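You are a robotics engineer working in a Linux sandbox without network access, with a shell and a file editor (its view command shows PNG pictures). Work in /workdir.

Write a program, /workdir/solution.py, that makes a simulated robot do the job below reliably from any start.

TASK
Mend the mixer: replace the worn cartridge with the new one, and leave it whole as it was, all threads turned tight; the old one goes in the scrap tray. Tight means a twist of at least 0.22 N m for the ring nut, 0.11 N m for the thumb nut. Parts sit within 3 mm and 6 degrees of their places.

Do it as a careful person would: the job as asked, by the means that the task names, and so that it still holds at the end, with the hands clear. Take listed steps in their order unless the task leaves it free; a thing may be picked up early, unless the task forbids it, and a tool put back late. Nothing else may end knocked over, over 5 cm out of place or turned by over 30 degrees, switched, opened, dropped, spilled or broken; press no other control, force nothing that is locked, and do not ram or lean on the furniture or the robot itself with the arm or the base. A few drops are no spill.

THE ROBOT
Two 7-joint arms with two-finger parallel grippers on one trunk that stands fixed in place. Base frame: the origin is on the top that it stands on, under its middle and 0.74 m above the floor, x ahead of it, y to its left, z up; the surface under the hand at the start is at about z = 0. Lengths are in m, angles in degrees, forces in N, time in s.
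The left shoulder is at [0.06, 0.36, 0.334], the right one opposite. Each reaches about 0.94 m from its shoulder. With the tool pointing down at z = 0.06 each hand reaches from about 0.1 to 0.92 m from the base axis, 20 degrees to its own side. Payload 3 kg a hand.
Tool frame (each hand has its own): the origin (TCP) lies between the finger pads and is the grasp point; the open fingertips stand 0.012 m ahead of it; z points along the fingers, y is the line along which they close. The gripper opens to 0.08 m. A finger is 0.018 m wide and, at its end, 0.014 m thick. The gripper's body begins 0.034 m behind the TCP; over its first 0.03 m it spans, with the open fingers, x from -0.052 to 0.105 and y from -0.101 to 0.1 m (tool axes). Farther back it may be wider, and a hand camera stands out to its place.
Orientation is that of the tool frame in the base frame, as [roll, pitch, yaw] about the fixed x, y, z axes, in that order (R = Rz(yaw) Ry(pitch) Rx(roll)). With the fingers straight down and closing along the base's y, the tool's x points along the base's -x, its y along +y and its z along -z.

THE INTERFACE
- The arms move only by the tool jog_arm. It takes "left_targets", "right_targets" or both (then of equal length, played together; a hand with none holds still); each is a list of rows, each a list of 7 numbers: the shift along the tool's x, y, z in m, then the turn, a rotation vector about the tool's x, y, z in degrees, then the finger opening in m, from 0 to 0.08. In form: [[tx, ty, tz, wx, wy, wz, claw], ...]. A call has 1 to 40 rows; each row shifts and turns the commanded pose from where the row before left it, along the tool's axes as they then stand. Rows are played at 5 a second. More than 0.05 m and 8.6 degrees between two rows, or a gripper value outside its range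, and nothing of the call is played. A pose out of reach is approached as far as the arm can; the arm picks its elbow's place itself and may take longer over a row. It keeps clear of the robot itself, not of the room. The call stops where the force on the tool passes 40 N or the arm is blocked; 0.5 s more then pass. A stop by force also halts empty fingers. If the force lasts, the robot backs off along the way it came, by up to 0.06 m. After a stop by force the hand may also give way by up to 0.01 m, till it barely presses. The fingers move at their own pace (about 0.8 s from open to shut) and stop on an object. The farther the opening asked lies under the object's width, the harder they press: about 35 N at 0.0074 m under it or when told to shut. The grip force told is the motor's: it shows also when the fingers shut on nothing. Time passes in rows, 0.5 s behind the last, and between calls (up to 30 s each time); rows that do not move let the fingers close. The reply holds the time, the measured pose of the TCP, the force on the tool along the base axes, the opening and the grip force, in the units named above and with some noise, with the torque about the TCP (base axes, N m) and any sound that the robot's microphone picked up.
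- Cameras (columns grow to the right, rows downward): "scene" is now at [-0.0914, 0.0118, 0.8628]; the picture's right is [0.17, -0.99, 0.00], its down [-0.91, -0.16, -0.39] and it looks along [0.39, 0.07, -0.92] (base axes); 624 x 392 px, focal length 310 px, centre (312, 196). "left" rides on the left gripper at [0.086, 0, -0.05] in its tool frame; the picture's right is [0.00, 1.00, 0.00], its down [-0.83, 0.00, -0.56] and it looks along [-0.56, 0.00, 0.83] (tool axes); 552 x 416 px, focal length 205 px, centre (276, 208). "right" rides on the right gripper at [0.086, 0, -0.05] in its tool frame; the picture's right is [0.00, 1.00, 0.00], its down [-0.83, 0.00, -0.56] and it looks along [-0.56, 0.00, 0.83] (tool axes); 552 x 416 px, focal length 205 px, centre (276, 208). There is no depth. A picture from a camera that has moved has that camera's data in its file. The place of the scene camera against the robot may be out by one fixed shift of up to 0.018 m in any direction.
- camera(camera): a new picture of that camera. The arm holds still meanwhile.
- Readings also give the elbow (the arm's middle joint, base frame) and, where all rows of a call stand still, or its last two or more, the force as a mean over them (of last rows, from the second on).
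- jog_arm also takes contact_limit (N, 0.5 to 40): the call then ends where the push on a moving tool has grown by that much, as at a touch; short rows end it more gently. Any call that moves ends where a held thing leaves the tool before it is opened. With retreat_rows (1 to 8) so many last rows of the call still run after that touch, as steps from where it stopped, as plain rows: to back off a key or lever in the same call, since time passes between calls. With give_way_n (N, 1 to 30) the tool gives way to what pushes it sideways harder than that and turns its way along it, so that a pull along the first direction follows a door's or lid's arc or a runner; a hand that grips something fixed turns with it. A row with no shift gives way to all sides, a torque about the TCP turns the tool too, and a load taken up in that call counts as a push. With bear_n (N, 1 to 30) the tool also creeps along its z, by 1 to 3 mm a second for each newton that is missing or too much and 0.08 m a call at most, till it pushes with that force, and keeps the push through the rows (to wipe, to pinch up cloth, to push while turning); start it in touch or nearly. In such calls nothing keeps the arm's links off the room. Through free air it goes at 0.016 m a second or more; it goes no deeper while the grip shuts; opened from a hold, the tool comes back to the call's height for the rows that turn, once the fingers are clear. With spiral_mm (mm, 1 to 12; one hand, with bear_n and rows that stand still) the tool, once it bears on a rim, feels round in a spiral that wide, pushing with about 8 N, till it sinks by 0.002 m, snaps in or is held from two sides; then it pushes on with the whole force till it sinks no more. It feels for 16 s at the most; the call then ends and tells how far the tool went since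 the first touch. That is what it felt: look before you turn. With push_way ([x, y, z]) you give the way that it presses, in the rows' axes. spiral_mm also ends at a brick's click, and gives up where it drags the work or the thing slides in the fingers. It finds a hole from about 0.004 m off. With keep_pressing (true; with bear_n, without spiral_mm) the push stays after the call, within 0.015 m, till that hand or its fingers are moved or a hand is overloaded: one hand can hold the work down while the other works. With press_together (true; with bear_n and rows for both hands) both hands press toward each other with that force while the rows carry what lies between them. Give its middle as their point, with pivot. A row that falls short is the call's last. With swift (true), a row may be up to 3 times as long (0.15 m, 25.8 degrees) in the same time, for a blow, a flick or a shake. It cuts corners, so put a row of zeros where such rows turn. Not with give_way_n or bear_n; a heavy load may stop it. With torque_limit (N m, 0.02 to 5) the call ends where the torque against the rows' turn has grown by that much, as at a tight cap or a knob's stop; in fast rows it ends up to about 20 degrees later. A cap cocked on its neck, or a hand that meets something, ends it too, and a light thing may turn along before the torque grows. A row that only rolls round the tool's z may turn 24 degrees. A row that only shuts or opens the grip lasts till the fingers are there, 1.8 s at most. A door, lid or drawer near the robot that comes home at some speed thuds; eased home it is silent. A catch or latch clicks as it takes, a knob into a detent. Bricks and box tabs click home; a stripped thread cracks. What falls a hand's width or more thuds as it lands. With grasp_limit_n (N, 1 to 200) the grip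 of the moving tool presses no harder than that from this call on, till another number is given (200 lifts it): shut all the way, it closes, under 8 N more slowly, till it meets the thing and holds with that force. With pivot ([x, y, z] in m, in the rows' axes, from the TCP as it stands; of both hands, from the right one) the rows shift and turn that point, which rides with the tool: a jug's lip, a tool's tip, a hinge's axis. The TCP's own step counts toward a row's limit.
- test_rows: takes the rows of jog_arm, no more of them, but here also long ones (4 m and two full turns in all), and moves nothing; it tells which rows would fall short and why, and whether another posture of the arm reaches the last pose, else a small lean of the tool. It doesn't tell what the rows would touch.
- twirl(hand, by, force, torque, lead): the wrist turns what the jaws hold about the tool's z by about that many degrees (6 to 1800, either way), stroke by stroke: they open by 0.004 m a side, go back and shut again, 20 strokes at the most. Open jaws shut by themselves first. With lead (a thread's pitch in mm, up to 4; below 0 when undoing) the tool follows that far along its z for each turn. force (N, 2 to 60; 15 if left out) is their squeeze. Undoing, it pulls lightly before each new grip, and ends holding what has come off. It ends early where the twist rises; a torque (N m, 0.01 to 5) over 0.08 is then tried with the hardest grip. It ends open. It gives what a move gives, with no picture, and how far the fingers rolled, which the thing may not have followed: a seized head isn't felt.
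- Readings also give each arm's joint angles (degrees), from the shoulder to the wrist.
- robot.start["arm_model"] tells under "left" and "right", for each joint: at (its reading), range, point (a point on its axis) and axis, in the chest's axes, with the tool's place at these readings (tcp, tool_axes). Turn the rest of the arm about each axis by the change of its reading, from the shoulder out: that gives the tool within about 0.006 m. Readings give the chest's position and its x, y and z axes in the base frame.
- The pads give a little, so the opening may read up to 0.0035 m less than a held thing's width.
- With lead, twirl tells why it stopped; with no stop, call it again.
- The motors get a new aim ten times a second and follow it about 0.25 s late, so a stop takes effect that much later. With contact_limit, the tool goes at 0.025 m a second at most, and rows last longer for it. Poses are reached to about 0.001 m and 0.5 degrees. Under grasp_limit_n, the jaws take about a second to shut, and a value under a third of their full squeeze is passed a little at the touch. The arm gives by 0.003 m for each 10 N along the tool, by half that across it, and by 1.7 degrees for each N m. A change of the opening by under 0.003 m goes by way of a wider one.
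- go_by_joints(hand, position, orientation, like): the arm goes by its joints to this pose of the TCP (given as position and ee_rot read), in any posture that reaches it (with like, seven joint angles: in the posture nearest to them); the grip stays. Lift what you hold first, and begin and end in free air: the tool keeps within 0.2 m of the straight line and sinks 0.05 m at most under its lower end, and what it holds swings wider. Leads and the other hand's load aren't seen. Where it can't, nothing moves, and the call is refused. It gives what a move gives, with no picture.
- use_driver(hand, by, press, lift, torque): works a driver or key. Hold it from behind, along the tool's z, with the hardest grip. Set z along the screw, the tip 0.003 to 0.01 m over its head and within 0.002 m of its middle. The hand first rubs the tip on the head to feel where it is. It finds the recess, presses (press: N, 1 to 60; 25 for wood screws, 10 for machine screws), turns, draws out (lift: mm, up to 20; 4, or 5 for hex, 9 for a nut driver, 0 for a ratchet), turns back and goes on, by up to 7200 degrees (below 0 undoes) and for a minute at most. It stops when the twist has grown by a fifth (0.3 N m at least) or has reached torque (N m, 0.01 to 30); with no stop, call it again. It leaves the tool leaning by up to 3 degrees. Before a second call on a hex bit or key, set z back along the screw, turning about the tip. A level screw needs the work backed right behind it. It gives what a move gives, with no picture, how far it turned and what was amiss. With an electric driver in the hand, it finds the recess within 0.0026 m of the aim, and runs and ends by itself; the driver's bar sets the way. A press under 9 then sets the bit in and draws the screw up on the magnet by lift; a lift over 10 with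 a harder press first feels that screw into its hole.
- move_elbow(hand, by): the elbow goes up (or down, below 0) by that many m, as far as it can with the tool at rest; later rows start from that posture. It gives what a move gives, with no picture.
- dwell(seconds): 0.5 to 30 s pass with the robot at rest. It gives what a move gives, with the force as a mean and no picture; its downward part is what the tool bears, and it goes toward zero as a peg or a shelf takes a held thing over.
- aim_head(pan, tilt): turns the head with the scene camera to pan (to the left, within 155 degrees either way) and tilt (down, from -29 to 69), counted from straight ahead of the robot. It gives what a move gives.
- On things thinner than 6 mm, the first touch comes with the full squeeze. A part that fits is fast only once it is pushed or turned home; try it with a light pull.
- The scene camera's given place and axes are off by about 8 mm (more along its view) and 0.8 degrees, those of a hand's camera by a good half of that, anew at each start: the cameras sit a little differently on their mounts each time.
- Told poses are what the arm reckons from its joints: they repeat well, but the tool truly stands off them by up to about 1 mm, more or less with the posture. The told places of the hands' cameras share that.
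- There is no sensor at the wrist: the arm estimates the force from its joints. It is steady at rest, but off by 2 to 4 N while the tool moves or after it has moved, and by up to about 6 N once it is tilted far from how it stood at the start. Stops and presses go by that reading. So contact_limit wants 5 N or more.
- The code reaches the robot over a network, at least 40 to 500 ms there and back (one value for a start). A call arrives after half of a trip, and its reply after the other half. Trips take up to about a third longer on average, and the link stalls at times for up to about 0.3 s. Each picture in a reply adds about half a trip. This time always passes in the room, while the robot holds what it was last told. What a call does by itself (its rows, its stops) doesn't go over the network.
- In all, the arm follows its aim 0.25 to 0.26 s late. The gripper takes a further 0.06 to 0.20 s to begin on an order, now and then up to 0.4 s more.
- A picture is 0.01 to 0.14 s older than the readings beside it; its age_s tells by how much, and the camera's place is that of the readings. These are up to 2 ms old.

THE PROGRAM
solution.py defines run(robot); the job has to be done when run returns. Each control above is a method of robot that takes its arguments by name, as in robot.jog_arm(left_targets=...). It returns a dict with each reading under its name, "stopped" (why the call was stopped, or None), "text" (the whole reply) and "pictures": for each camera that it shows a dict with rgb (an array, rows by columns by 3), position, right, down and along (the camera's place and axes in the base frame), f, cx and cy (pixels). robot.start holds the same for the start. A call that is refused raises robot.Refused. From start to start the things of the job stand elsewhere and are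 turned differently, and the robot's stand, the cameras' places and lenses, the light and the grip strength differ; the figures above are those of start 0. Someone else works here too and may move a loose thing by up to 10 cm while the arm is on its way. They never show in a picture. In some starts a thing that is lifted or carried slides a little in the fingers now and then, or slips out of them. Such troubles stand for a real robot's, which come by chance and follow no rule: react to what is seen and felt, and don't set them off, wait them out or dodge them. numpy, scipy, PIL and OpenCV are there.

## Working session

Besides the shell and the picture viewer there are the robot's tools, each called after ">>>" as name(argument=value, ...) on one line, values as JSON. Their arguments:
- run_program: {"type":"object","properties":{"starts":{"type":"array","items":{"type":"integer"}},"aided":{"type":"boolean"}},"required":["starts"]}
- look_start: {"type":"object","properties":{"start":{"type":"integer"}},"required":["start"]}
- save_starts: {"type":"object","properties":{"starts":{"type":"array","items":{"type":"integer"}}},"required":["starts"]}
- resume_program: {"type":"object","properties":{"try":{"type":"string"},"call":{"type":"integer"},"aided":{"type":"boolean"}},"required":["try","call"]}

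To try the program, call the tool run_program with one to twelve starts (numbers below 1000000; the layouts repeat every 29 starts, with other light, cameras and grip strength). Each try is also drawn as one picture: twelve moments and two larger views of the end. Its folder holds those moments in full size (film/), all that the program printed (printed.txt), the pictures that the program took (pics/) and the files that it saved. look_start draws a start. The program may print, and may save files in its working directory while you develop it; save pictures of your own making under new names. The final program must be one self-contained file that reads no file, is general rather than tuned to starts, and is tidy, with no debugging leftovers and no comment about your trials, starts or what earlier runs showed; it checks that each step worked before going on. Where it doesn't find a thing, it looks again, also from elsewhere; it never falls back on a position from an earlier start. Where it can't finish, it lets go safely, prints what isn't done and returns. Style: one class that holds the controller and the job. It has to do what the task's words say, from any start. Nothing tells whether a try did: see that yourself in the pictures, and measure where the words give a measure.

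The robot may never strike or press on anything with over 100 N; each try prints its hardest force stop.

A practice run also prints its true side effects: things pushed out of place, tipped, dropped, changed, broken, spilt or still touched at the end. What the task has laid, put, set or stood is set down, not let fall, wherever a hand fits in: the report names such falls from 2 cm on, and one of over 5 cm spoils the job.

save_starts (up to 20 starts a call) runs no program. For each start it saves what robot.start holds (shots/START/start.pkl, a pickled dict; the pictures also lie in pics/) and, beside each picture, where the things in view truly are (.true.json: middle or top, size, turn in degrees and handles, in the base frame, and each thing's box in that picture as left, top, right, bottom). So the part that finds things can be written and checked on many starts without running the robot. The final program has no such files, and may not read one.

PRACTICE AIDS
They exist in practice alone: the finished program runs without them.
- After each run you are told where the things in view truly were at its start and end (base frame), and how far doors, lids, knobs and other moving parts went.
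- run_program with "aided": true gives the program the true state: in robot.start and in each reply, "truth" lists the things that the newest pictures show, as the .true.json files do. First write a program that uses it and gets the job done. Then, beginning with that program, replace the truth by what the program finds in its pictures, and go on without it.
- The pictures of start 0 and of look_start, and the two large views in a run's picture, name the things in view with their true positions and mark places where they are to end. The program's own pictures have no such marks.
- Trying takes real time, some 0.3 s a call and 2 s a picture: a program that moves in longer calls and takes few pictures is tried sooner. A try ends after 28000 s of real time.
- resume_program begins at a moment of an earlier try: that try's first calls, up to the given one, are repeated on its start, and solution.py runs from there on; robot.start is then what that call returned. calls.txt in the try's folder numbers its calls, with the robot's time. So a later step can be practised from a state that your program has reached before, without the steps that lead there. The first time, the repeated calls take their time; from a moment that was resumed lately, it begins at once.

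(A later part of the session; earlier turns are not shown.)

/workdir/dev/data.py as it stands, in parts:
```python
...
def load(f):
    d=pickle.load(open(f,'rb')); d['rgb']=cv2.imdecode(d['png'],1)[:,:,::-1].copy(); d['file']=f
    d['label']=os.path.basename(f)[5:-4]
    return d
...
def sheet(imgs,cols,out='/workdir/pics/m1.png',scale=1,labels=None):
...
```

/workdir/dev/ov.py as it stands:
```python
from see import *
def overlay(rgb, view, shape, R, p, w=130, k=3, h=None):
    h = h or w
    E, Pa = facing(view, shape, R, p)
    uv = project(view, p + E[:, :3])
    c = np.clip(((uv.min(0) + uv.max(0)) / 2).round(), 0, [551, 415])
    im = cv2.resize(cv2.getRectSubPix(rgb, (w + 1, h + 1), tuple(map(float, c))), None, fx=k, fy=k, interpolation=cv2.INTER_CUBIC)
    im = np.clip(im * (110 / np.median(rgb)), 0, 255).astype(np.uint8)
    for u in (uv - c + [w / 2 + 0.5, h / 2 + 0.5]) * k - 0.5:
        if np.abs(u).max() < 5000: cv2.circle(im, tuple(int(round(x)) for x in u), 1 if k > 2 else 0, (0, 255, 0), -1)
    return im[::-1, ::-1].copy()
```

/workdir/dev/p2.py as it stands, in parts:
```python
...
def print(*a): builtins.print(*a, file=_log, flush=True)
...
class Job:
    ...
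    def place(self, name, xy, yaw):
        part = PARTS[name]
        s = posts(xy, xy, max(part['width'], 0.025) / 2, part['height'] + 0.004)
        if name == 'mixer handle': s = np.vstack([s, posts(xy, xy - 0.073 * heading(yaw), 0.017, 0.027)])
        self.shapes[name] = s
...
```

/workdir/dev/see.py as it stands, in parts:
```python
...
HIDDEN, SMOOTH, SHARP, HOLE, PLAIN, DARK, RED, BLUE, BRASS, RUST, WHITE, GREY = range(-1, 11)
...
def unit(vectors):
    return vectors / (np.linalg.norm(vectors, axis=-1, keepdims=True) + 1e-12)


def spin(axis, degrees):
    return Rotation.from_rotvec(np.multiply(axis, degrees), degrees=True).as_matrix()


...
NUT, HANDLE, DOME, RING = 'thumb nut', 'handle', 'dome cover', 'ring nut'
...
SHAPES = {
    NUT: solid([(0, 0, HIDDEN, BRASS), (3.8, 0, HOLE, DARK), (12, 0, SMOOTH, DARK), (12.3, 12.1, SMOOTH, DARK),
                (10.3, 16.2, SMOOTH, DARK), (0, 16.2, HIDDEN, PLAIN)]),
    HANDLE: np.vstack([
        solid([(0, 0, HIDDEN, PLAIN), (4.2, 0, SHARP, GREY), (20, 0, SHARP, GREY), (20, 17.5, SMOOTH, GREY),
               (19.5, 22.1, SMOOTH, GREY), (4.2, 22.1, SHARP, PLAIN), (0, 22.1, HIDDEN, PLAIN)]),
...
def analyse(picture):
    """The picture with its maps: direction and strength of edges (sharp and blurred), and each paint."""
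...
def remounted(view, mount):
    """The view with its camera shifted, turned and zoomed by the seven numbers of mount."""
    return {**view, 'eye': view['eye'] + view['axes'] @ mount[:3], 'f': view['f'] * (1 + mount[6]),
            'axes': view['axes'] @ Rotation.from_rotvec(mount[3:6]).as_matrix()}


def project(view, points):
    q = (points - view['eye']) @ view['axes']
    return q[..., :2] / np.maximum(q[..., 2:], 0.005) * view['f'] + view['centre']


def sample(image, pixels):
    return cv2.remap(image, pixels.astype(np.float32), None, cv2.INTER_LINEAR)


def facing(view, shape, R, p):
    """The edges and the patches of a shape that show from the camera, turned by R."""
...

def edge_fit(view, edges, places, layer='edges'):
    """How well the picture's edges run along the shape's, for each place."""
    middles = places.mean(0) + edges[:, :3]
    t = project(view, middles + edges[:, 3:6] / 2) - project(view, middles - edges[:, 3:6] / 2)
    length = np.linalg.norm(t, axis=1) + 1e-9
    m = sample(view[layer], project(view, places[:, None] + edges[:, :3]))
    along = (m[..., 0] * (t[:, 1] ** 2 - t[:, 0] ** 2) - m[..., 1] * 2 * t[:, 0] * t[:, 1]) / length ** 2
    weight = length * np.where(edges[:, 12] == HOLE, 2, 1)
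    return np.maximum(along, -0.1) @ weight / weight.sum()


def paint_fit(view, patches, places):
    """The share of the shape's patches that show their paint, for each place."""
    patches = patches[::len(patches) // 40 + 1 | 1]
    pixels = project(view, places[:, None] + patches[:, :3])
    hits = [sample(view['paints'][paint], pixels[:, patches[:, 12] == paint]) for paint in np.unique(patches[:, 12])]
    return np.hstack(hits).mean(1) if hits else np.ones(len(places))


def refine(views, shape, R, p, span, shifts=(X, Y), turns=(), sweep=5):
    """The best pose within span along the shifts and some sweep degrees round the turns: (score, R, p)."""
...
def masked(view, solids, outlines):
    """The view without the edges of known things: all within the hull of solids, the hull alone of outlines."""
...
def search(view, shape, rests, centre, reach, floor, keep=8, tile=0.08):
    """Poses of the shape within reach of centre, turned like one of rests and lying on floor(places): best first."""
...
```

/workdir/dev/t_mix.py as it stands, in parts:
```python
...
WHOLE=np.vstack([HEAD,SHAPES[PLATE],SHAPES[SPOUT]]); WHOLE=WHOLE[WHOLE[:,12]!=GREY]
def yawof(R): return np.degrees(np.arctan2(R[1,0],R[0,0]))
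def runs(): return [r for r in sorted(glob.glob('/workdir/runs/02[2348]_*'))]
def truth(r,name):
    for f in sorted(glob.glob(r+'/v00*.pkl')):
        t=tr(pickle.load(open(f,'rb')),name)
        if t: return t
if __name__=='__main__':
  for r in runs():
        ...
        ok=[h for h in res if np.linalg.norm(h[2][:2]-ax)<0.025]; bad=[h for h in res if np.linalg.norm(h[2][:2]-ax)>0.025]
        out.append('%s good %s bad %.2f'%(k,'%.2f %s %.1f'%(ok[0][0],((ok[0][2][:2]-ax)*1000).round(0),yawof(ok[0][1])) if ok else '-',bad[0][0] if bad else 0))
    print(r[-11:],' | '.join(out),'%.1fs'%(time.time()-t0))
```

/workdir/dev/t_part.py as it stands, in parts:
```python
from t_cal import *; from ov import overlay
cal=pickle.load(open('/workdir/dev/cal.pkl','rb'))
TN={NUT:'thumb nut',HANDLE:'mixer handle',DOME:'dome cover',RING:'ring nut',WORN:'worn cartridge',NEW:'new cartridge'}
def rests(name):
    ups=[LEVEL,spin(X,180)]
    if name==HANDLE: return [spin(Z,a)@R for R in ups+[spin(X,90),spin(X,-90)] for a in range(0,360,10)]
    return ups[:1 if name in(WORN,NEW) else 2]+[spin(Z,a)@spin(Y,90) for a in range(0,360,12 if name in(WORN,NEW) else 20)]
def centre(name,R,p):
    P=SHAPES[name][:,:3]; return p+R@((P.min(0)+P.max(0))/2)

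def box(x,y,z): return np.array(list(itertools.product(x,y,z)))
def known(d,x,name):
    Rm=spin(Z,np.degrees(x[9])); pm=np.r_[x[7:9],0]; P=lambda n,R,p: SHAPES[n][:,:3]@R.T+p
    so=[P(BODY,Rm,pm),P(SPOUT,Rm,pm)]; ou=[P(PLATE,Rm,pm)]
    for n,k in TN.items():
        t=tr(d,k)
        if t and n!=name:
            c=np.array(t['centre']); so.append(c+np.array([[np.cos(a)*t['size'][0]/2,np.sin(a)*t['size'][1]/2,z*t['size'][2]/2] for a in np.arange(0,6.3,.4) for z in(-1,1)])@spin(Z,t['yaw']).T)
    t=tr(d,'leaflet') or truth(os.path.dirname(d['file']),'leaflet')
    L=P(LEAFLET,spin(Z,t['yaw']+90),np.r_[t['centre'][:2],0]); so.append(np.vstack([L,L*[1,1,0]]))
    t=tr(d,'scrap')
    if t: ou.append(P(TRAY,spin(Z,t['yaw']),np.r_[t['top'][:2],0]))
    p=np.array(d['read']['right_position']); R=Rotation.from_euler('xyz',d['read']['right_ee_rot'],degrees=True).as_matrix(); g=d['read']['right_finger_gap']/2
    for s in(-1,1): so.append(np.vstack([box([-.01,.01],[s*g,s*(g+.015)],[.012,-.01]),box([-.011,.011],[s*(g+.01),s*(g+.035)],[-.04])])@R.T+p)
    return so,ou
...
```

View /workdir/pics/m1.png

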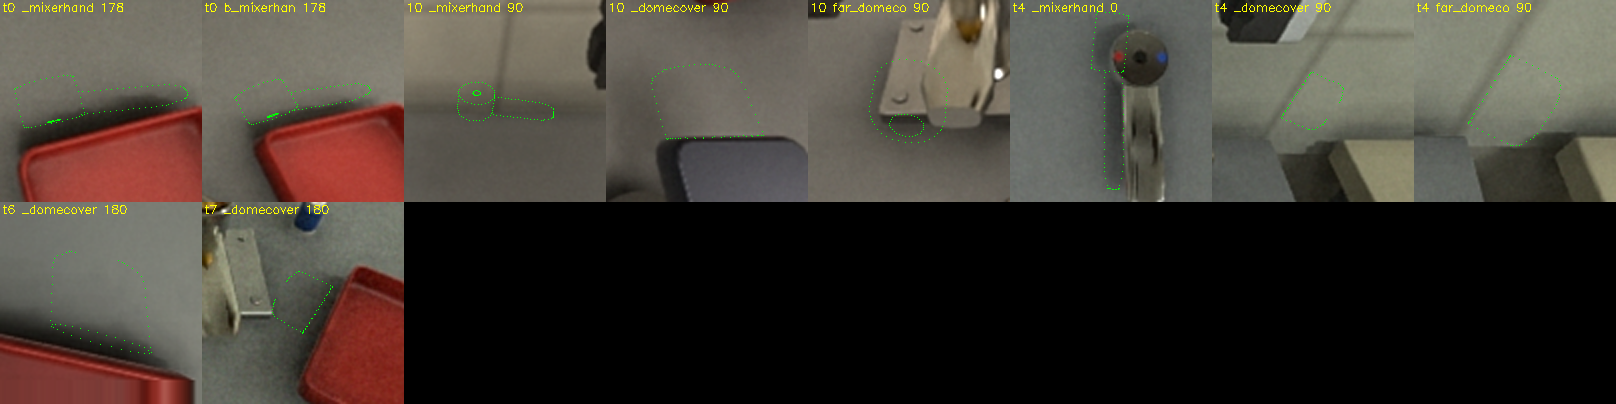

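```bash
cd /workdir/dev; python - <<'E'
s=open('see.py').read()
old=s[s.index("def edge_fit"):s.index("def paint_fit")]
new='''def edge_fit(view, edges, places, layer='edges', sectors=6):
    """How well the picture's edges run along the shape's on all its sides, for each place."""
    a, b = (project(view, places.mean(0) + edges[:, :3] + half * edges[:, 3:6]) for half in (-0.5, 0.5))
    tx, ty = unit(b - a).T
    m = sample(view[layer], project(view, places[:, None] + edges[:, :3]))
    along = np.maximum(m[..., 0] * (ty * ty - tx * tx) - m[..., 1] * 2 * tx * ty, -0.1)
    weight = np.linalg.norm(b - a, axis=1) * np.where(edges[:, 12] == HOLE, 2, 1) + 1e-9
    order = np.argsort(np.arctan2(*(a - a.mean(0)).T))
    share = weight[order] * sectors / weight.sum()
    members = (np.cumsum(share) - share / 2).astype(int)[:, None] == np.arange(sectors)
    sides = along[:, order] @ (members * share[:, None])
    return np.sqrt(np.maximum(sides, 0) + 0.02).mean(1) ** 2 - 0.02


'''
s=s.replace(old,new)
open('see.py','w').write(s)
E
(time python t_part.py) 2>&1 | tail -52 & (cp cal.pkl cal_old.pkl; sed 's#/workdir/dev/cal.pkl#/workdir/dev/cal_new.pkl#' t_cal.py > t_cal2.py; python t_cal2.py > /tmp/cal_new.txt) ; wait; cat /tmp/cal_new.txt | tail -36
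```

```text
   joint 8_start0 thumb nut 0 0.81 [ 0.1  0.1 -1.2] 1.5
8_start0 lost_mixerhandle tilt 178 dist 0.31 good 0.28 bad 0.28 at 0.137
8_start0 lostb_mixerhandle tilt 178 dist 0.37 good 0.24 bad 0.25 at 0.118
   joint 8_start0 dome cover 0 0.54 [-0.5 -0.7 -0.6] 1.0
   joint _start10 thumb nut 90 0.68 [ 1.5 -0.4 -1.3] 91.2
_start10 lost_mixerhandle tilt 90 dist 0.35 good 0.30 bad 0.29 at 0.263
_start10 lost_domecover tilt 90 dist 0.31 good 0.31 bad 0.33 at 0.216
_start10 lostfar_domecover tilt 90 dist 0.22 good 0.28 bad 0.24 at 0.110
   joint _start10 ring nut 180 0.44 [ 0.8  0.2 -0.2] 178.6
   joint _start10 worn cartridge 90 0.46 [ 0.7  0.1 -0.6] 90.3
   joint _start12 dome cover 180 0.50 [-1.3 -0.7  0.1] 179.8
   joint _start12 worn cartridge 0 0.48 [-1.2 -1.  -0.9] 0.0
   joint 8_start2 thumb nut 0 0.81 [-0.5 -0.2 -1.1] 0.5
   joint 8_start2 handle 178 0.44 [-0.7  0.3 -0.9] 179.3
   joint 8_start2 ring nut 0 0.56 [-1.2 -0.3 -0.3] 1.5
   joint 8_start2 worn cartridge 90 0.47 [-1.2 -0.1 -0.3] 89.9
   joint 8_start4 handle 0 0.50 [0.2 0.1 0.1] 0.8
8_start4 lost_domecover tilt 90 dist 0.38 good 0.42 bad 0.36 at 0.163
8_start4 lostfar_domecover tilt 90 dist 0.22 good 0.31 bad 0.31 at 0.036
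   joint 8_start6 thumb nut 0 0.75 [-0.7  0.  -1. ] 1.9
   joint 8_start6 ring nut 0 0.51 [-1.  -0.4  0. ] 1.6
   joint 8_start6 worn cartridge 0 0.44 [-0.3 -0.1 -0.9] 0.0
   joint 8_start7 handle 0 0.51 [-0.7 -0.5 -0. ] 0.7
   joint 8_start7 ring nut 0 0.52 [ 0.1 -0.7  0.5] 1.3
time 1.0705523018789764
thumb nut lost good [0.82 0.75 0.57 0.82 0.59 0.79 0.59 0.82] bad [0.   0.   0.34 0.   0.   0.   0.   0.  ]
thumb nut lostfar good [0.8  0.75 0.8  0.79 0.55 0.8 ] bad [0. 0. 0. 0. 0. 0.]
thumb nut lostnear good [0.81 0.68 0.81 0.75] bad [0.59 0.   0.45 0.5 ]
handle lost good [0.28 0.3  0.35 0.52 0.51] bad [0.28 0.29 0.24 0.21 0.28]
handle lostb good [0.24 0.53] bad [0.25 0.  ]
handle lostfar good [0.5  0.51 0.53] bad [0.  0.  0.3]
handle lostnear good [0.44 0.5  0.51] bad [0.26 0.33 0.35]
dome cover lost good [0.48 0.31 0.39 0.42 0.4  0.37] bad [0.25 0.33 0.26 0.36 0.3  0.3 ]
dome cover lostb good [0.47 0.4  0.54] bad [0.27 0.27 0.  ]
dome cover lostfar good [0.48 0.28 0.51 0.31] bad [0.26 0.24 0.   0.31]
dome cover lostnear good [0.54 0.5 ] bad [0.33 0.35]
ring nut lost good [0.34 0.39 0.21 0.48 0.53 0.44] bad [0. 0. 0. 0. 0. 0.]
ring nut lostb good [0.21] bad [0.]
ring nut lostfar good [0.31 0.51 0.49 0.46] bad [0. 0. 0. 0.]
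ring nut lostnear good [0.44 0.56 0.51 0.52] bad [0.35 0.26 0.23 0.25]
worn cartridge lost good [0.35 0.37 0.41 0.39 0.34 0.36] bad [0.08 0.13 0.09 0.14 0.06 0.16]
worn cartridge lostb good [0.28] bad [0.07]
worn cartridge lostfar good [0.4  0.41 0.43 0.42 0.41 0.4 ] bad [0.08 0.16 0.08 0.16 0.07 0.16]
worn cartridge lostnear good [0.46 0.48 0.47 0.44] bad [0.   0.13 0.15 0.11]

real	2m39.441s
user	2m37.957s
sys	0m1.509s
0.04 0.56 0.38 0.46 0.33 0.56 0.37 0.62 0.39 0.58 0.37 0.52 0.38 0.38 0.41 0.50 0.18
022_start25 t [-1.3 -1.7 -0.5] r [0.25 0.03 0.26] f -0.005 ax [ 1.14 -0.06] yaw -0.1 res 0.18 15 3.4s
/022_start3 t [ 1.4 -0.5 -0.6] r [-0.09  0.13  0.24] f 0.004 ax [ 0.08 -0.63] yaw -180.2 res 0.21 14 3.4s
/022_start8 t [-2.1 -6.   5.2] r [-0.52  0.2   0.08] f -0.002 ax [0.32 0.37] yaw -0.2 res 0.28 15 3.6s
023_start10 t [-2.5 -4.4  3.9] r [-0.56 -0.08  0.22] f 0.006 ax [1.17 0.23] yaw -0.2 res 0.13 14 3.6s
023_start11 t [ 1.5 -4.4 -1.6] r [-0.19  0.2   0.44] f 0.001 ax [ 0.31 -0.3 ] yaw -0.1 res 0.15 16 3.5s
023_start12 t [0.  3.1 3.3] r [-0.07 -0.02  0.18] f -0.008 ax [-1.16 -1.07] yaw -0.2 res 0.20 15 3.4s
023_start13 t [ 3.  -0.3 -0.4] r [0.23 0.19 0.12] f -0.005 ax [-0.32 -0.18] yaw 0.0 res 0.15 15 3.4s
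/023_start2 t [-0.5 -4.6  3.4] r [-0.2   0.36  0.08] f -0.004 ax [-0.93 -0.16] yaw -0.0 res 0.19 15 3.5s
023_start20 t [-1.  -0.9 -0.6] r [-0.13 -0.13  0.2 ] f 0.007 ax [ 0.55 -0.77] yaw -0.3 res 0.16 16 3.0s
023_start28 t [-2.5 -0.3 -3.8] r [0.05 0.1  0.16] f -0.002 ax [-1.27 -0.65] yaw -0.1 res 0.13 15 4.4s
/023_start4 t [ 3.2 -2.9 -0.5] r [ 0.16  0.27 -0.07] f 0.005 ax [0.37 1.03] yaw -0.2 res 0.20 16 3.3s
/023_start5 t [-2.  -0.6 -1.6] r [0.33 0.31 0.14] f 0.002 ax [-0.69 -0.88] yaw -0.1 res 0.15 15 3.8s
/023_start6 t [-1.1  0.8  2.8] r [ 0.43  0.15 -0.18] f -0.003 ax [-0.61 -0.34] yaw 0.1 res 0.20 15 3.9s
/023_start7 t [0.4 1.5 1.2] r [0.68 0.21 0.42] f -0.004 ax [-0.49 -0.28] yaw -0.4 res 0.17 15 3.4s
/023_start9 t [ 5.1  0.6 10.9] r [-0.37  0.01  0.23] f -0.007 ax [-0.2  -0.92] yaw -0.3 res 0.16 16 3.9s
024_start14 t [-7.2  2.6 -6.5] r [-0.06  0.21  0.3 ] f -0.000 ax [ 0.5  -0.13] yaw -0.3 res 0.17 16 3.8s
024_start15 t [ 3.2 -6.1 -1.3] r [-0.35 -0.12 -0.06] f -0.001 ax [-1.13  1.54] yaw 0.0 res 0.21 15 2.8s
024_start16 t [-8.3 -0.1 -1.2] r [-0.41  0.08  0.38] f -0.002 ax [-0.4   0.13] yaw 180.0 res 0.20 15 3.6s
024_start17 t [-0.3  2.3  1.7] r [-0.12 -0.24  0.58] f 0.004 ax [-0.36  0.28] yaw -0.2 res 0.23 14 3.4s
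024_start18 t [ 1.7  1.  -4.9] r [0.4  0.68 0.2 ] f 0.000 ax [-0.7  0.6] yaw -0.2 res 0.21 15 3.6s
024_start19 t [ 3.5  4.  -2.3] r [0.18 0.29 0.34] f 0.000 ax [0.12 0.64] yaw -0.2 res 0.14 16 3.5s
024_start21 t [ 2.5  3.5 -0.5] r [0.31 0.3  0.14] f -0.001 ax [ 0.33 -0.07] yaw 0.1 res 0.16 15 3.9s
024_start22 t [ 1.5  0.7 -0.8] r [-0.01  0.16 -0.33] f -0.001 ax [0.24 0.12] yaw 180.3 res 0.20 14 2.9s
024_start23 t [ 2.4  2.  -1. ] r [-0.31  0.16  0.41] f -0.006 ax [ 0.03 -0.78] yaw -0.3 res 0.14 14 3.6s
024_start24 t [-6.9 -1.9 -0.6] r [-0.25  0.16 -0.21] f 0.008 ax [ 0.16 -0.19] yaw 0.1 res 0.25 16 3.7s
024_start26 t [-1.5 -4.2  4. ] r [-0.38  0.09  0.56] f -0.002 ax [0.61 0.69] yaw -0.4 res 0.21 15 3.5s
024_start27 t [-1.6 -0.9  4. ] r [-0.41 -0.03  0.21] f 0.004 ax [ 0.23 -0.77] yaw -0.3 res 0.20 14 3.1s
/028_start0 t [ 1.5 -0.9 -5.1] r [-0.39 -0.12 -0.3 ] f 0.003 ax [-0.49 -0.66] yaw -0.4 res 0.17 16 4.0s
028_start10 t [-2.4 -4.4  3.4] r [-0.54 -0.13  0.21] f 0.007 ax [1.01 0.13] yaw -0.3 res 0.11 14 3.5s
028_start12 t [0.2 2.5 1.1] r [-0.16 -0.08  0.22] f -0.001 ax [-1.41 -1.12] yaw -0.2 res 0.17 15 3.1s
/028_start2 t [-0.6 -4.6  2.8] r [-0.19  0.44  0.  ] f 0.000 ax [-0.94 -0.07] yaw 0.1 res 0.19 15 2.9s
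/028_start4 t [ 3.2 -3.1 -1.2] r [ 0.14  0.32 -0.1 ] f 0.007 ax [0.31 1.07] yaw -0.1 res 0.18 16 2.9s
/028_start6 t [-1.   0.8  2.6] r [ 0.43  0.13 -0.2 ] f -0.002 ax [-0.55 -0.37] yaw 0.1 res 0.14 15 3.5s
/028_start7 t [ 0.2  1.5 -0.6] r [0.63 0.31 0.26] f 0.002 ax [-0.54 -0.33] yaw -0.1 res 0.14 15 3.4s
/028_start9 t [4.9 0.5 8.7] r [-0.41  0.12  0.16] f 0.004 ax [-0.23 -0.87] yaw -0.2 res 0.20 16 3.4s
```

```bash
cd /workdir/dev; python - <<'E'
from t_mix import *
from ov import overlay
c=pickle.load(open('cal_old.pkl','rb'))
print([round(float(np.degrees(x[9]))) for x in c.values()])
ims=[]
for r in ('/workdir/runs/022_start3','/workdir/runs/024_start16','/workdir/runs/024_start22'):
  for k in ('over1','over2'):
    d=load(glob.glob(f'{r}/v*_{k}.pkl')[0]); v=analyse(d)
    hits=search(v,SHAPES[NUT],[LEVEL],np.array([0.35,0.0]),0.4,lambda p:np.full(len(p),0.165),keep=5)
    res=sorted([h for s,R,p in hits for h in search(v,WHOLE,[spin(Z,a) for a in range(0,360,8)],p,0.004,lambda p:np.zeros(len(p)),keep=2)],key=lambda h:-h[0])
    print(r,[(round(h[0],2),round(yawof(h[1])),h[2].round(3)) for h in res[:3]], truth(r,'thumb nut')['centre'])
    ims.append(overlay(d['rgb'],v,WHOLE,*res[0][1:],170,2))
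sheet(ims,6)
E
```

```text
[0, 0, 0, 0, 0, 0, 0, 0, 0, 0, 0, 0, 0, 0, 0, 0, 0, 0, 0, 0, 0, 0, 0, 0, 0, 0, 0, 0, 0, 0, 0, 0, 0, 0, 0, 0]
/workdir/runs/022_start3 [(np.float64(0.13), -82, array([0.32 , 0.166, 0.   ])), (np.float64(0.13), 0, array([0.664, 0.116, 0.   ])), (np.float64(0.12), -81, array([ 0.689, -0.323,  0.   ]))] [0.322, 0.18, 0.174]
/workdir/runs/022_start3 [(np.float64(0.11), -173, array([ 0.314,  0.174, -0.   ])), (np.float64(0.11), -160, array([0.643, 0.318, 0.   ])), (np.float64(0.11), -160, array([0.643, 0.318, 0.   ]))] [0.322, 0.18, 0.174]
/workdir/runs/024_start16 [(np.float64(0.14), -62, array([0.319, 0.135, 0.   ])), (np.float64(0.14), -75, array([0.318, 0.134, 0.   ])), (np.float64(0.09), -152, array([0.633, 0.16 , 0.   ]))] [0.322, 0.13, 0.174]
/workdir/runs/024_start16 [(np.float64(0.23), 180, array([0.319, 0.137, 0.   ])), (np.float64(0.14), -179, array([ 0.311,  0.136, -0.   ])), (np.float64(0.13), 74, array([ 0.582, -0.07 ,  0.   ]))] [0.322, 0.13, 0.174]
/workdir/runs/024_start22 [(np.float64(0.3), 0, array([0.372, 0.077, 0.   ])), (np.float64(0.3), 0, array([0.372, 0.077, 0.   ])), (np.float64(0.21), -179, array([ 0.372,  0.077, -0.   ]))] [0.372, 0.08, 0.174]
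/workdir/runs/024_start22 [(np.float64(0.24), 180, array([ 0.372,  0.078, -0.   ])), (np.float64(0.24), -180, array([0.372, 0.078, 0.   ])), (np.float64(0.24), 180, array([0.372, 0.078, 0.   ]))] [0.372, 0.08, 0.174]
```

View /workdir/pics/m1.png

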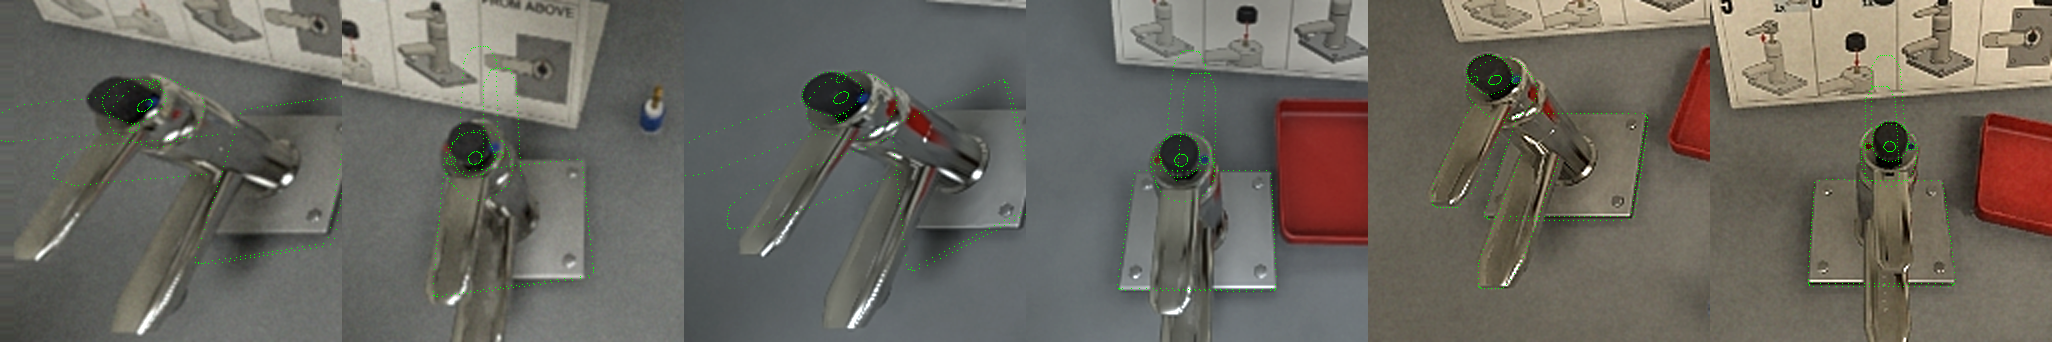

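```bash
cd /workdir/dev; cat > t_mix2.py <<'E'
from t_mix import *
print('mean of WHOLE', WHOLE[:,:3].mean(0))
def find_mixer(v):
    nuts=search(v,SHAPES[NUT],[LEVEL],np.array([0.35,0.0]),0.4,lambda p:np.full(len(p),0.165),keep=5)
    near=np.array(list(itertools.product(*[np.linspace(-0.004,0.004,3)]*2,[0])))
    out=[]
    for _,_,p in nuts:
        p=p*[1,1,0]
        R=max((spin(Z,a) for a in range(0,360,6)),key=lambda R:edge_fit(v,facing(v,WHOLE,R,p)[0],p+near,'blurred').max())
        out.append(refine([v],WHOLE,R,p,0.006,turns=[Z],sweep=3))
    return out
if __name__=='__main__':
  for r in runs():
    ax=np.array(truth(r,'thumb nut')['centre'][:2]); out=[]; t0=time.time()
    for k in ('over1','over2','over3'):
        v=analyse(load(glob.glob(f'{r}/v*_{k}.pkl')[0]))
        res=sorted(find_mixer(v),key=lambda h:-h[0])
        ok=[h for h in res if np.linalg.norm(h[2][:2]-ax)<0.025]; bad=[h for h in res if np.linalg.norm(h[2][:2]-ax)>0.025]
        out.append('%s good %s bad %.2f'%(k,'%.2f %s %.1f'%(ok[0][0],((ok[0][2][:2]-ax)*1000).round(0),yawof(ok[0][1])) if ok else '-',bad[0][0] if bad else 0))
    print(r[-11:],' | '.join(out),'%.1fs'%(time.time()-t0))
E
python t_mix2.py
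```

```text
mean of WHOLE [-0.013  0.     0.061]
/022_start1 over1 good 0.18 [3. 0.] 1.8 bad 0.15 | over2 good 0.24 [0. 3.] -1.9 bad 0.10 | over3 good - bad 0.12 1.6s
022_start25 over1 good - bad 0.12 | over2 good 0.40 [4. 1.] 0.7 bad 0.09 | over3 good 0.41 [-3. -0.] -0.2 bad 0.11 1.6s
/022_start3 over1 good 0.33 [-1. -4.] 0.1 bad 0.12 | over2 good 0.32 [-1. -3.] 0.1 bad 0.11 | over3 good 0.39 [-0.  2.] 0.1 bad 0.12 1.6s
/022_start8 over1 good 0.28 [3. 6.] -0.3 bad 0.11 | over2 good 0.37 [ 4. -0.] 0.3 bad 0.14 | over3 good - bad 0.14 1.5s
023_start10 over1 good 0.25 [-0.  7.] -2.9 bad 0.14 | over2 good 0.34 [2. 4.] -0.1 bad 0.14 | over3 good - bad 0.13 1.5s
023_start11 over1 good 0.34 [ 2. -5.] 0.6 bad 0.11 | over2 good 0.32 [ 4. -3.] -0.6 bad 0.14 | over3 good 0.41 [-3.  4.] 0.4 bad 0.12 1.5s
023_start12 over1 good 0.33 [-6. -3.] 0.6 bad 0.11 | over2 good 0.34 [-6. -2.] 0.3 bad 0.09 | over3 good - bad 0.13 1.5s
023_start13 over1 good 0.32 [ 2. -7.] 0.7 bad 0.10 | over2 good 0.35 [ 1. -4.] 1.1 bad 0.10 | over3 good 0.42 [-3.  4.] -0.1 bad 0.14 1.5s
/023_start2 over1 good 0.25 [ 2. -0.] -0.4 bad 0.12 | over2 good 0.32 [1. 0.] 0.5 bad 0.15 | over3 good 0.36 [-1.  6.] 0.3 bad 0.12 1.5s
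023_start20 over1 good 0.34 [-1.  2.] 0.4 bad 0.11 | over2 good 0.37 [-0.  1.] 0.4 bad 0.11 | over3 good 0.39 [ 0. -1.] 0.9 bad 0.13 1.5s
023_start28 over1 good 0.30 [-1. -2.] 0.5 bad 0.09 | over2 good 0.28 [-0.  1.] 1.2 bad 0.10 | over3 good - bad 0.12 1.4s
/023_start4 over1 good 0.34 [ 4. -2.] 0.0 bad 0.11 | over2 good 0.34 [ 4. -2.] -1.2 bad 0.12 | over3 good 0.41 [-2.  7.] -0.1 bad 0.12 1.5s
/023_start5 over1 good 0.26 [ 2. -2.] 0.0 bad 0.12 | over2 good 0.31 [ 1. -1.] 0.4 bad 0.15 | over3 good - bad 0.11 1.5s
/023_start6 over1 good 0.32 [1. 2.] -0.8 bad 0.10 | over2 good 0.34 [ 1. -0.] -1.2 bad 0.11 | over3 good - bad 0.14 1.5s
/023_start7 over1 good 0.25 [ 1. -1.] -0.0 bad 0.10 | over2 good 0.32 [ 2. -3.] 0.1 bad 0.10 | over3 good - bad 0.12 1.5s
/023_start9 over1 good 0.28 [-7. -0.] -0.3 bad 0.10 | over2 good 0.36 [-5. -7.] -0.7 bad 0.11 | over3 good 0.35 [8. 7.] -0.1 bad 0.12 1.5s
024_start14 over1 good 0.24 [-1.  0.] 1.0 bad 0.16 | over2 good 0.19 [1. 6.] 1.3 bad 0.15 | over3 good 0.29 [-2. -9.] 0.1 bad 0.12 1.5s
024_start15 over1 good 0.30 [4. 0.] -2.3 bad 0.11 | over2 good 0.28 [5. 1.] 0.6 bad 0.11 | over3 good - bad 0.14 1.5s
024_start16 over1 good 0.33 [-4.  5.] 0.1 bad 0.09 | over2 good 0.32 [-3.  8.] 0.0 bad 0.13 | over3 good 0.36 [ 1. -7.] 0.4 bad 0.12 1.5s
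024_start17 over1 good 0.33 [-6.  2.] -0.5 bad 0.15 | over2 good 0.33 [-6.  2.] 0.1 bad 0.11 | over3 good - bad 0.14 1.6s
024_start18 over1 good 0.24 [  2. -10.] 1.0 bad 0.12 | over2 good 0.26 [ 1. -5.] -1.0 bad 0.15 | over3 good - bad 0.11 1.6s
024_start19 over1 good 0.30 [ -2. -10.] 0.7 bad 0.15 | over2 good 0.31 [-1. -6.] 0.4 bad 0.12 | over3 good 0.30 [1. 5.] -0.5 bad 0.10 1.6s
024_start21 over1 good 0.24 [-2. -6.] -1.1 bad 0.12 | over2 good 0.28 [-1. -4.] -0.0 bad 0.13 | over3 good - bad 0.12 1.6s
024_start22 over1 good 0.30 [ 0. -3.] 0.2 bad 0.10 | over2 good 0.34 [-1. -2.] -0.1 bad 0.11 | over3 good - bad 0.12 1.6s
024_start23 over1 good 0.28 [-6. -9.] 0.2 bad 0.08 | over2 good 0.29 [-5. -5.] -0.4 bad 0.15 | over3 good - bad 0.09 1.6s
024_start24 over1 good 0.32 [-0.  7.] 0.5 bad 0.11 | over2 good 0.36 [-1.  5.] -0.3 bad 0.15 | over3 good 0.44 [ 0. -7.] -0.4 bad 0.11 1.6s
024_start26 over1 good 0.26 [1. 5.] -0.2 bad 0.11 | over2 good 0.37 [2. 0.] -0.2 bad 0.14 | over3 good - bad 0.14 1.6s
024_start27 over1 good 0.27 [-3.  3.] -2.4 bad 0.15 | over2 good 0.32 [-2.  2.] 0.0 bad 0.07 | over3 good - bad 0.14 1.6s
/028_start0 over1 good 0.35 [ 0. -3.] -0.3 bad 0.13 | over2 good 0.32 [-1. -2.] -0.3 bad 0.16 | over3 good 0.39 [-1. -1.] -0.4 bad 0.11 1.6s
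028_start10 over1 good 0.25 [0. 7.] -3.0 bad 0.14 | over2 good 0.32 [3. 4.] -0.2 bad 0.14 | over3 good - bad 0.14 1.6s
028_start12 over1 good 0.32 [-6. -3.] 0.7 bad 0.12 | over2 good 0.33 [-6. -1.] 0.7 bad 0.09 | over3 good - bad 0.13 1.6s
/028_start2 over1 good 0.25 [ 2. -0.] -0.4 bad 0.12 | over2 good 0.31 [1. 0.] 0.2 bad 0.15 | over3 good 0.35 [-1.  6.] 1.1 bad 0.12 1.6s
/028_start4 over1 good 0.33 [ 5. -2.] -0.2 bad 0.11 | over2 good 0.33 [ 4. -3.] 0.2 bad 0.12 | over3 good 0.41 [-2.  7.] 0.1 bad 0.12 1.6s
/028_start6 over1 good 0.32 [1. 2.] -0.8 bad 0.10 | over2 good 0.34 [ 1. -0.] -1.2 bad 0.11 | over3 good - bad 0.14 1.6s
/028_start7 over1 good 0.25 [ 1. -2.] 1.8 bad 0.09 | over2 good 0.31 [ 2. -3.] 1.4 bad 0.09 | over3 good - bad 0.12 1.6s
/028_start9 over1 good 0.28 [-7. -0.] -0.3 bad 0.10 | over2 good 0.36 [-5. -7.] -0.7 bad 0.11 | over3 good 0.32 [8. 7.] -0.1 bad 0.12 1.6s
```

```bash
cd /workdir/dev; cat > t_rest.py <<'E'
from t_part import *
flat=lambda p:np.zeros(len(p))
ims=[];lab=[]
for r in [r for r in cal if '028' not in r][int(sys.argv[1])::2]:
    x=cal[r]; out=[]
    ds=[load(glob.glob(f'{r}/v*_{k}.pkl')[0]) for k in ('over1','over2','over3')]
    vs=[remounted(analyse(d),x[:7]) for d in ds]
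    for name,key,rs,c,reach in ((TRAY,'scrap',[spin(Z,a) for a in range(0,180,8)],[0.35,0,0],0.44),(LEAFLET,'leaflet',[spin(Z,a) for a in range(-60,61,4)],np.r_[x[7]+0.24,x[8],0],0.28),(NEW,'new cartridge',rests(NEW),[0.35,0,0],0.44)):
        t=truth(r,key); tc=np.array(t.get('centre',t.get('top'))); t0=time.time()
        hits=[h for v in vs[:2 if name==LEAFLET else 3] for h in search(v,SHAPES[name],rs,np.array(c,float),reach,flat,keep=6)]
        hits.sort(key=lambda h:-h[0])
        ok=lambda h:np.linalg.norm(h[2][:2]-tc[:2])<0.025
        g=[h for h in hits if ok(h)]; b=[h for h in hits if not ok(h)]
        out.append('%s %s bad %.2f %.1fs'%(name[:4],'%.2f %s %.1f'%(g[0][0],((g[0][2][:2]-tc[:2])*1000).round(0),(yawof(g[0][1])-t['yaw']+45)%90-45 if name!=NEW else g[0][1][2,2]) if g else '-',b[0][0] if b else 0,time.time()-t0))
    print(r[-8:],' | '.join(out),flush=True)
E
python t_rest.py 0 > /tmp/a.txt & python t_rest.py 1 > /tmp/b.txt; wait; cat /tmp/a.txt /tmp/b.txt
```

```text
2_start1 scra 0.77 [-4.  2.] -0.2 bad 0.06 3.7s | leaf 0.50 [-2. -2.] -0.4 bad 0.30 3.8s | new  0.26 [ 0. -0.] 1.0 bad 0.13 4.2s
2_start3 scra 0.73 [-5.  0.] -0.6 bad 0.00 3.6s | leaf 0.46 [-1. -3.] -0.2 bad 0.37 3.4s | new  0.20 [ 1. -2.] 1.0 bad 0.08 4.1s
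_start10 scra 0.80 [2. 4.] -0.6 bad 0.00 4.0s | leaf 0.61 [ 1. -1.] 0.1 bad 0.29 3.7s | new  0.23 [ 1. -0.] 1.0 bad 0.07 4.2s
_start12 scra 0.78 [-0. -1.] 0.3 bad 0.00 3.9s | leaf 0.48 [-0. -4.] 0.6 bad 0.31 3.7s | new  0.25 [-1. -2.] 1.0 bad 0.07 4.2s
3_start2 scra 0.68 [3. 2.] -0.5 bad 0.00 3.9s | leaf 0.52 [ 0. -1.] 0.1 bad 0.27 3.7s | new  0.31 [-0.  1.] 1.0 bad 0.11 4.2s
_start28 scra 0.75 [-1.  2.] 0.1 bad 0.00 4.0s | leaf 0.52 [-1. -1.] -0.5 bad 0.00 3.9s | new  0.22 [ 2. -1.] 1.0 bad 0.10 4.3s
3_start5 scra 0.80 [1. 2.] 0.2 bad 0.00 3.9s | leaf 0.60 [-1. -1.] 0.6 bad 0.35 3.7s | new  0.24 [1. 1.] 1.0 bad 0.07 4.3s
3_start7 scra 0.70 [-2.  3.] -0.4 bad 0.00 4.1s | leaf 0.60 [-1. -1.] 0.0 bad 0.00 3.7s | new  0.21 [ 1. -2.] 1.0 bad 0.07 4.3s
_start14 scra 0.76 [-2.  0.] 0.1 bad 0.05 3.9s | leaf 0.48 [ 1. -1.] -0.4 bad 0.22 3.5s | new  0.27 [ 1. -0.] 1.0 bad 0.10 4.1s
_start16 scra 0.85 [-3.  2.] 0.1 bad 0.13 3.7s | leaf 0.59 [-1. -0.] 0.4 bad 0.34 3.5s | new  0.31 [-1.  2.] 1.0 bad 0.08 4.1s
_start18 scra 0.79 [-2.  5.] -0.6 bad 0.00 3.8s | leaf 0.48 [ 1. -0.] -0.4 bad 0.30 3.6s | new  0.26 [-0.  1.] 1.0 bad 0.07 4.2s
_start21 scra 0.74 [3. 3.] -0.8 bad 0.00 3.8s | leaf 0.53 [ 1. -1.] -0.1 bad 0.30 3.8s | new  0.20 [2. 1.] 1.0 bad 0.06 4.1s
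_start23 scra 0.75 [-3.  1.] 0.0 bad 0.05 3.7s | leaf 0.55 [ 0. -2.] -0.3 bad 0.23 3.5s | new  0.29 [ 0. -0.] 1.0 bad 0.05 4.2s
_start26 scra 0.70 [-6.  1.] -0.1 bad 0.02 3.7s | leaf 0.57 [ 0. -1.] -0.4 bad 0.00 3.5s | new  0.25 [-1. -2.] 1.0 bad 0.11 4.2s
_start25 scra 0.74 [3. 1.] 0.3 bad 0.00 3.9s | leaf 0.49 [ 1. -1.] 0.3 bad 0.37 3.7s | new  0.34 [ 2. -0.] 1.0 bad 0.12 4.3s
2_start8 scra 0.76 [3. 1.] -0.4 bad 0.35 3.6s | leaf 0.53 [ 3. -2.] 0.8 bad 0.00 3.4s | new  0.24 [5. 1.] 1.0 bad 0.05 4.1s
_start11 scra 0.77 [1. 2.] -0.5 bad 0.00 3.9s | leaf 0.56 [ 0. -3.] -0.3 bad 0.00 3.7s | new  0.22 [-0. -1.] 1.0 bad 0.08 4.3s
_start13 scra 0.80 [-2. -0.] -0.4 bad 0.00 3.8s | leaf 0.50 [ 1. -2.] 0.4 bad 0.38 3.6s | new  0.34 [-1. -0.] 1.0 bad 0.11 4.2s
_start20 scra 0.72 [0. 3.] 0.4 bad 0.00 4.0s | leaf 0.53 [-2. -4.] -0.5 bad 0.36 3.7s | new  0.22 [ 1. -0.] 1.0 bad 0.10 4.2s
3_start4 scra 0.75 [-3.  4.] 0.4 bad 0.00 3.9s | leaf 0.56 [-0. -0.] -0.3 bad 0.32 3.6s | new  0.30 [1. 2.] 1.0 bad 0.07 4.2s
3_start6 scra 0.76 [1. 0.] -0.4 bad 0.00 3.8s | leaf 0.52 [ 2. -3.] 0.3 bad 0.33 3.7s | new  0.29 [-1. -0.] 1.0 bad 0.07 4.2s
3_start9 scra 0.80 [-2. -1.] -0.2 bad 0.02 3.7s | leaf 0.42 [ 3. -3.] -0.3 bad 0.25 3.8s | new  0.31 [ 0. -1.] 1.0 bad 0.08 4.4s
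_start15 scra 0.79 [-3.  3.] -0.6 bad 0.00 4.0s | leaf 0.58 [1. 0.] -0.4 bad 0.28 3.6s | new  0.22 [-2.  3.] 1.0 bad 0.06 4.1s
_start17 scra 0.72 [-2.  3.] 0.4 bad 0.02 3.6s | leaf 0.40 [-1.  1.] -1.0 bad 0.37 3.6s | new  0.29 [0. 1.] 1.0 bad 0.05 4.1s
_start19 scra 0.74 [1. 2.] -0.2 bad 0.00 3.9s | leaf 0.42 [ 3. -1.] -0.3 bad 0.28 4.0s | new  0.24 [0. 1.] 1.0 bad 0.11 4.5s
_start22 scra 0.71 [-1.  4.] -0.0 bad 0.02 3.8s | leaf 0.53 [-1. -0.] -0.4 bad 0.31 3.7s | new  0.35 [2. 1.] 1.0 bad 0.12 4.2s
_start24 scra 0.75 [-0.  3.] -0.3 bad 0.36 3.8s | leaf 0.48 [-3. -1.] -0.4 bad 0.00 3.7s | new  0.25 [-1.  0.] 1.0 bad 0.14 4.3s
_start27 scra 0.75 [-3.  1.] -0.1 bad 0.43 3.7s | leaf 0.54 [ 2. -4.] 0.0 bad 0.28 3.4s | new  0.26 [-1. -1.] 1.0 bad 0.08 3.9s
```

```bash
cd /workdir/dev; cat > t_hand.py <<'E'
from t_part import *
GRIP={NUT:0.0145,HANDLE:0.0145,DOME:0.0355,RING:0.028,WORN:0.056,NEW:0.056}
H={NUT:0.017,HANDLE:0.022,DOME:0.036,RING:0.0245,WORN:0.079,NEW:0.079}
def fingers(d):
    p=np.array(d['read']['right_position']); R=Rotation.from_euler('xyz',d['read']['right_ee_rot'],degrees=True).as_matrix(); g=d['read']['right_finger_gap']/2
    return [np.vstack([box([-.009,.009],[s*(g+.003),s*(g+.015)],[.011,-.01]),box([-.011,.011],[s*(g+.01),s*(g+.035)],[-.04])])@R.T+p for s in(-1,1)],p,R
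ims=[];lab=[]
for name in (NUT,HANDLE,DOME,RING,NEW):
  rec=[]
  for r in [r for r in cal if '028' not in r]:
    x=cal[r]; off=np.r_[x[7:9]-truth(r,'thumb nut')['centre'][:2],0]
    for f in glob.glob(f"{r}/v*_over_{TN[name].replace(' ','')}.pkl"):
        d=load(f); v=remounted(analyse(d),x[:7]); fs,p,R=fingers(d); t=tr(d,TN[name])
        if t is None: continue
        if sys.argv[1]=='m': v=masked(v,fs,[])
        s,T,q=refine([v],SHAPES[name],LEVEL,p-GRIP[name]*Z,0.005,(X,Z),[Z] if name==HANDLE else ([Y] if sys.argv[2]=='t' else []),5)
        c=centre(name,T,q)
        e=(c-off-t['centre'])*1000
        rec.append([s,*e,((yawof(T)-t['yaw']-90+180)%360-180) if name==HANDLE else np.degrees(np.arcsin(T[0,2])),t['tilt'],(q-p)[0]*1000,(q-p)[2]*1000+GRIP[name]*1000])
        if len(rec)<=8: ims.append(overlay(d['rgb'],v,SHAPES[name],T,q,130,1.5)); lab.append(r[-2:])
  rec=np.array(rec); print(name,len(rec)); print(' mean',rec.mean(0).round(2)); print(' std ',rec.std(0).round(2)); print(' min ',rec.min(0).round(2)); print(' max ',rec.max(0).round(2))
sheet(ims,8,labels=lab)
E
python t_hand.py m t; echo; python t_hand.py n n; echo; python t_hand.py m n
```

```text
thumb nut 22
 mean [ 0.46  2.3  -0.13 -1.58 -0.49  0.05  1.96 -1.1 ]
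 std  [0.05 1.8  0.51 1.04 3.31 0.21 2.48 1.18]
 min  [ 0.32 -0.49 -1.16 -4.16 -7.49  0.   -1.03 -3.99]
 max  [0.53 6.65 0.77 0.4  4.44 1.   7.15 0.72]
handle 22
 mean [ 0.38  0.6   0.02 -0.46  0.08  0.14  1.15 -0.61]
 std  [0.05 1.52 0.57 1.11 0.66 0.34 1.69 1.09]
 min  [ 0.23 -3.28 -1.1  -2.62 -1.41  0.   -3.75 -2.71]
 max  [0.43 3.7  1.17 2.2  1.23 1.   4.74 1.61]
dome cover 22
 mean [ 0.35  0.04 -0.01  0.44 -0.94  0.09  0.11  0.35]
 std  [0.04 1.55 0.42 1.25 1.66 0.29 1.6  1.44]
 min  [ 0.28 -2.35 -0.96 -1.57 -4.12  0.   -2.7  -2.51]
 max  [0.44 3.81 0.76 2.56 1.8  1.   4.08 3.2 ]
ring nut 22
 mean [ 0.48  1.26 -0.03 -0.51  0.39  0.14  1.11 -0.28]
 std  [0.07 1.11 0.53 0.77 0.48 0.34 1.37 0.75]
 min  [ 0.33 -0.31 -1.56 -2.38 -0.92  0.   -0.93 -2.08]
 max  [0.58 5.04 0.77 0.85 1.08 1.   4.82 0.75]
new cartridge 26
 mean [ 0.34  3.13 -0.01 -1.63  4.36  0.15  0.   -1.47]
 std  [0.07 2.69 0.68 2.09 3.   0.36 1.05 1.87]
 min  [ 0.2  -3.19 -1.06 -6.64 -3.59  0.   -1.69 -5.85]
 max  [0.45 8.09 1.21 2.92 9.04 1.   1.86 2.6 ]

thumb nut 22
 mean [ 0.46  1.73 -0.13 -1.13  0.    0.05  1.32 -0.67]
 std  [0.06 1.31 0.51 0.9  0.   0.21 1.55 0.93]
 min  [ 0.33 -2.07 -1.16 -2.6   0.    0.   -1.97 -2.5 ]
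 max  [0.59 4.77 0.77 2.19 0.   1.   4.22 1.99]
handle 22
 mean [ 0.38  0.24  0.03 -0.3  -0.    0.14  0.79 -0.45]
 std  [0.05 1.36 0.56 1.02 0.61 0.34 1.45 0.99]
 min  [ 0.24 -3.23 -1.1  -2.62 -1.41  0.   -3.7  -2.71]
 max  [0.44 3.2  1.17 2.07 1.23 1.   3.72 1.48]
dome cover 22
 mean [ 0.33 -0.04 -0.01  0.2   0.    0.09 -0.26  0.1 ]
 std  [0.03 1.42 0.42 1.21 0.   0.29 1.44 1.37]
 min  [ 0.28 -2.75 -0.96 -2.13  0.    0.   -3.36 -2.51]
 max  [0.43 3.87 0.76 2.46 0.   1.   3.12 3.36]
ring nut 22
 mean [ 0.51  1.4  -0.03 -0.54  0.    0.14  1.33 -0.31]
 std  [0.08 1.09 0.53 0.84 0.   0.34 1.28 0.8 ]
 min  [ 0.33 -0.14 -1.56 -2.35  0.    0.   -0.55 -1.89]
 max  [0.62 4.68 0.77 0.92 0.   1.   4.32 0.92]
new cartridge 26
 mean [ 0.32  0.51 -0.01  0.02  0.    0.15  0.37  0.02]
 std  [0.07 1.82 0.68 1.42 0.   0.36 1.77 1.5 ]
 min  [ 0.17 -1.98 -1.06 -3.69  0.    0.   -1.74 -3.39]
 max  [0.42 5.37 1.21 3.76 0.   1.   5.23 3.96]

thumb nut 22
 mean [ 0.44  2.13 -0.13 -1.46  0.    0.05  1.72 -1.  ]
 std  [0.05 1.04 0.51 0.58 0.   0.21 1.33 0.78]
 min  [ 0.32  0.46 -1.16 -2.92  0.    0.   -0.67 -2.82]
 max  [ 0.51  5.25  0.77 -0.71  0.    1.    4.22  0.58]
handle 22
 mean [ 0.38  0.6   0.02 -0.46  0.08  0.14  1.15 -0.61]
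 std  [0.05 1.52 0.57 1.11 0.66 0.34 1.69 1.09]
 min  [ 0.23 -3.28 -1.1  -2.62 -1.41  0.   -3.75 -2.71]
 max  [0.43 3.7  1.17 2.2  1.23 1.   4.74 1.61]
dome cover 22
 mean [ 0.32  0.07 -0.01  0.1   0.    0.09 -0.14 -0.  ]
 std  [0.03 1.38 0.42 1.13 0.   0.29 1.4  1.29]
 min  [ 0.26 -2.75 -0.96 -2.2   0.    0.   -3.1  -2.51]
 max  [0.41 3.99 0.76 2.35 0.   1.   3.23 3.25]
ring nut 22
 mean [ 0.47  1.44 -0.03 -0.57  0.    0.14  1.37 -0.34]
 std  [0.07 0.99 0.53 0.72 0.   0.34 1.22 0.69]
 min  [ 0.31  0.2  -1.56 -2.25  0.    0.   -0.55 -1.95]
 max  [0.56 4.77 0.77 0.59 0.   1.   4.42 0.49]
new cartridge 26
 mean [ 0.31  0.78 -0.01 -0.76  0.    0.15  0.64 -0.76]
 std  [0.07 1.61 0.68 2.07 0.   0.36 1.51 2.08]
 min  [ 0.17 -1.91 -1.06 -6.9   0.    0.   -1.15 -7.  ]
 max  [0.41 4.67 1.21 1.77 0.   1.   3.83 2.07]
```

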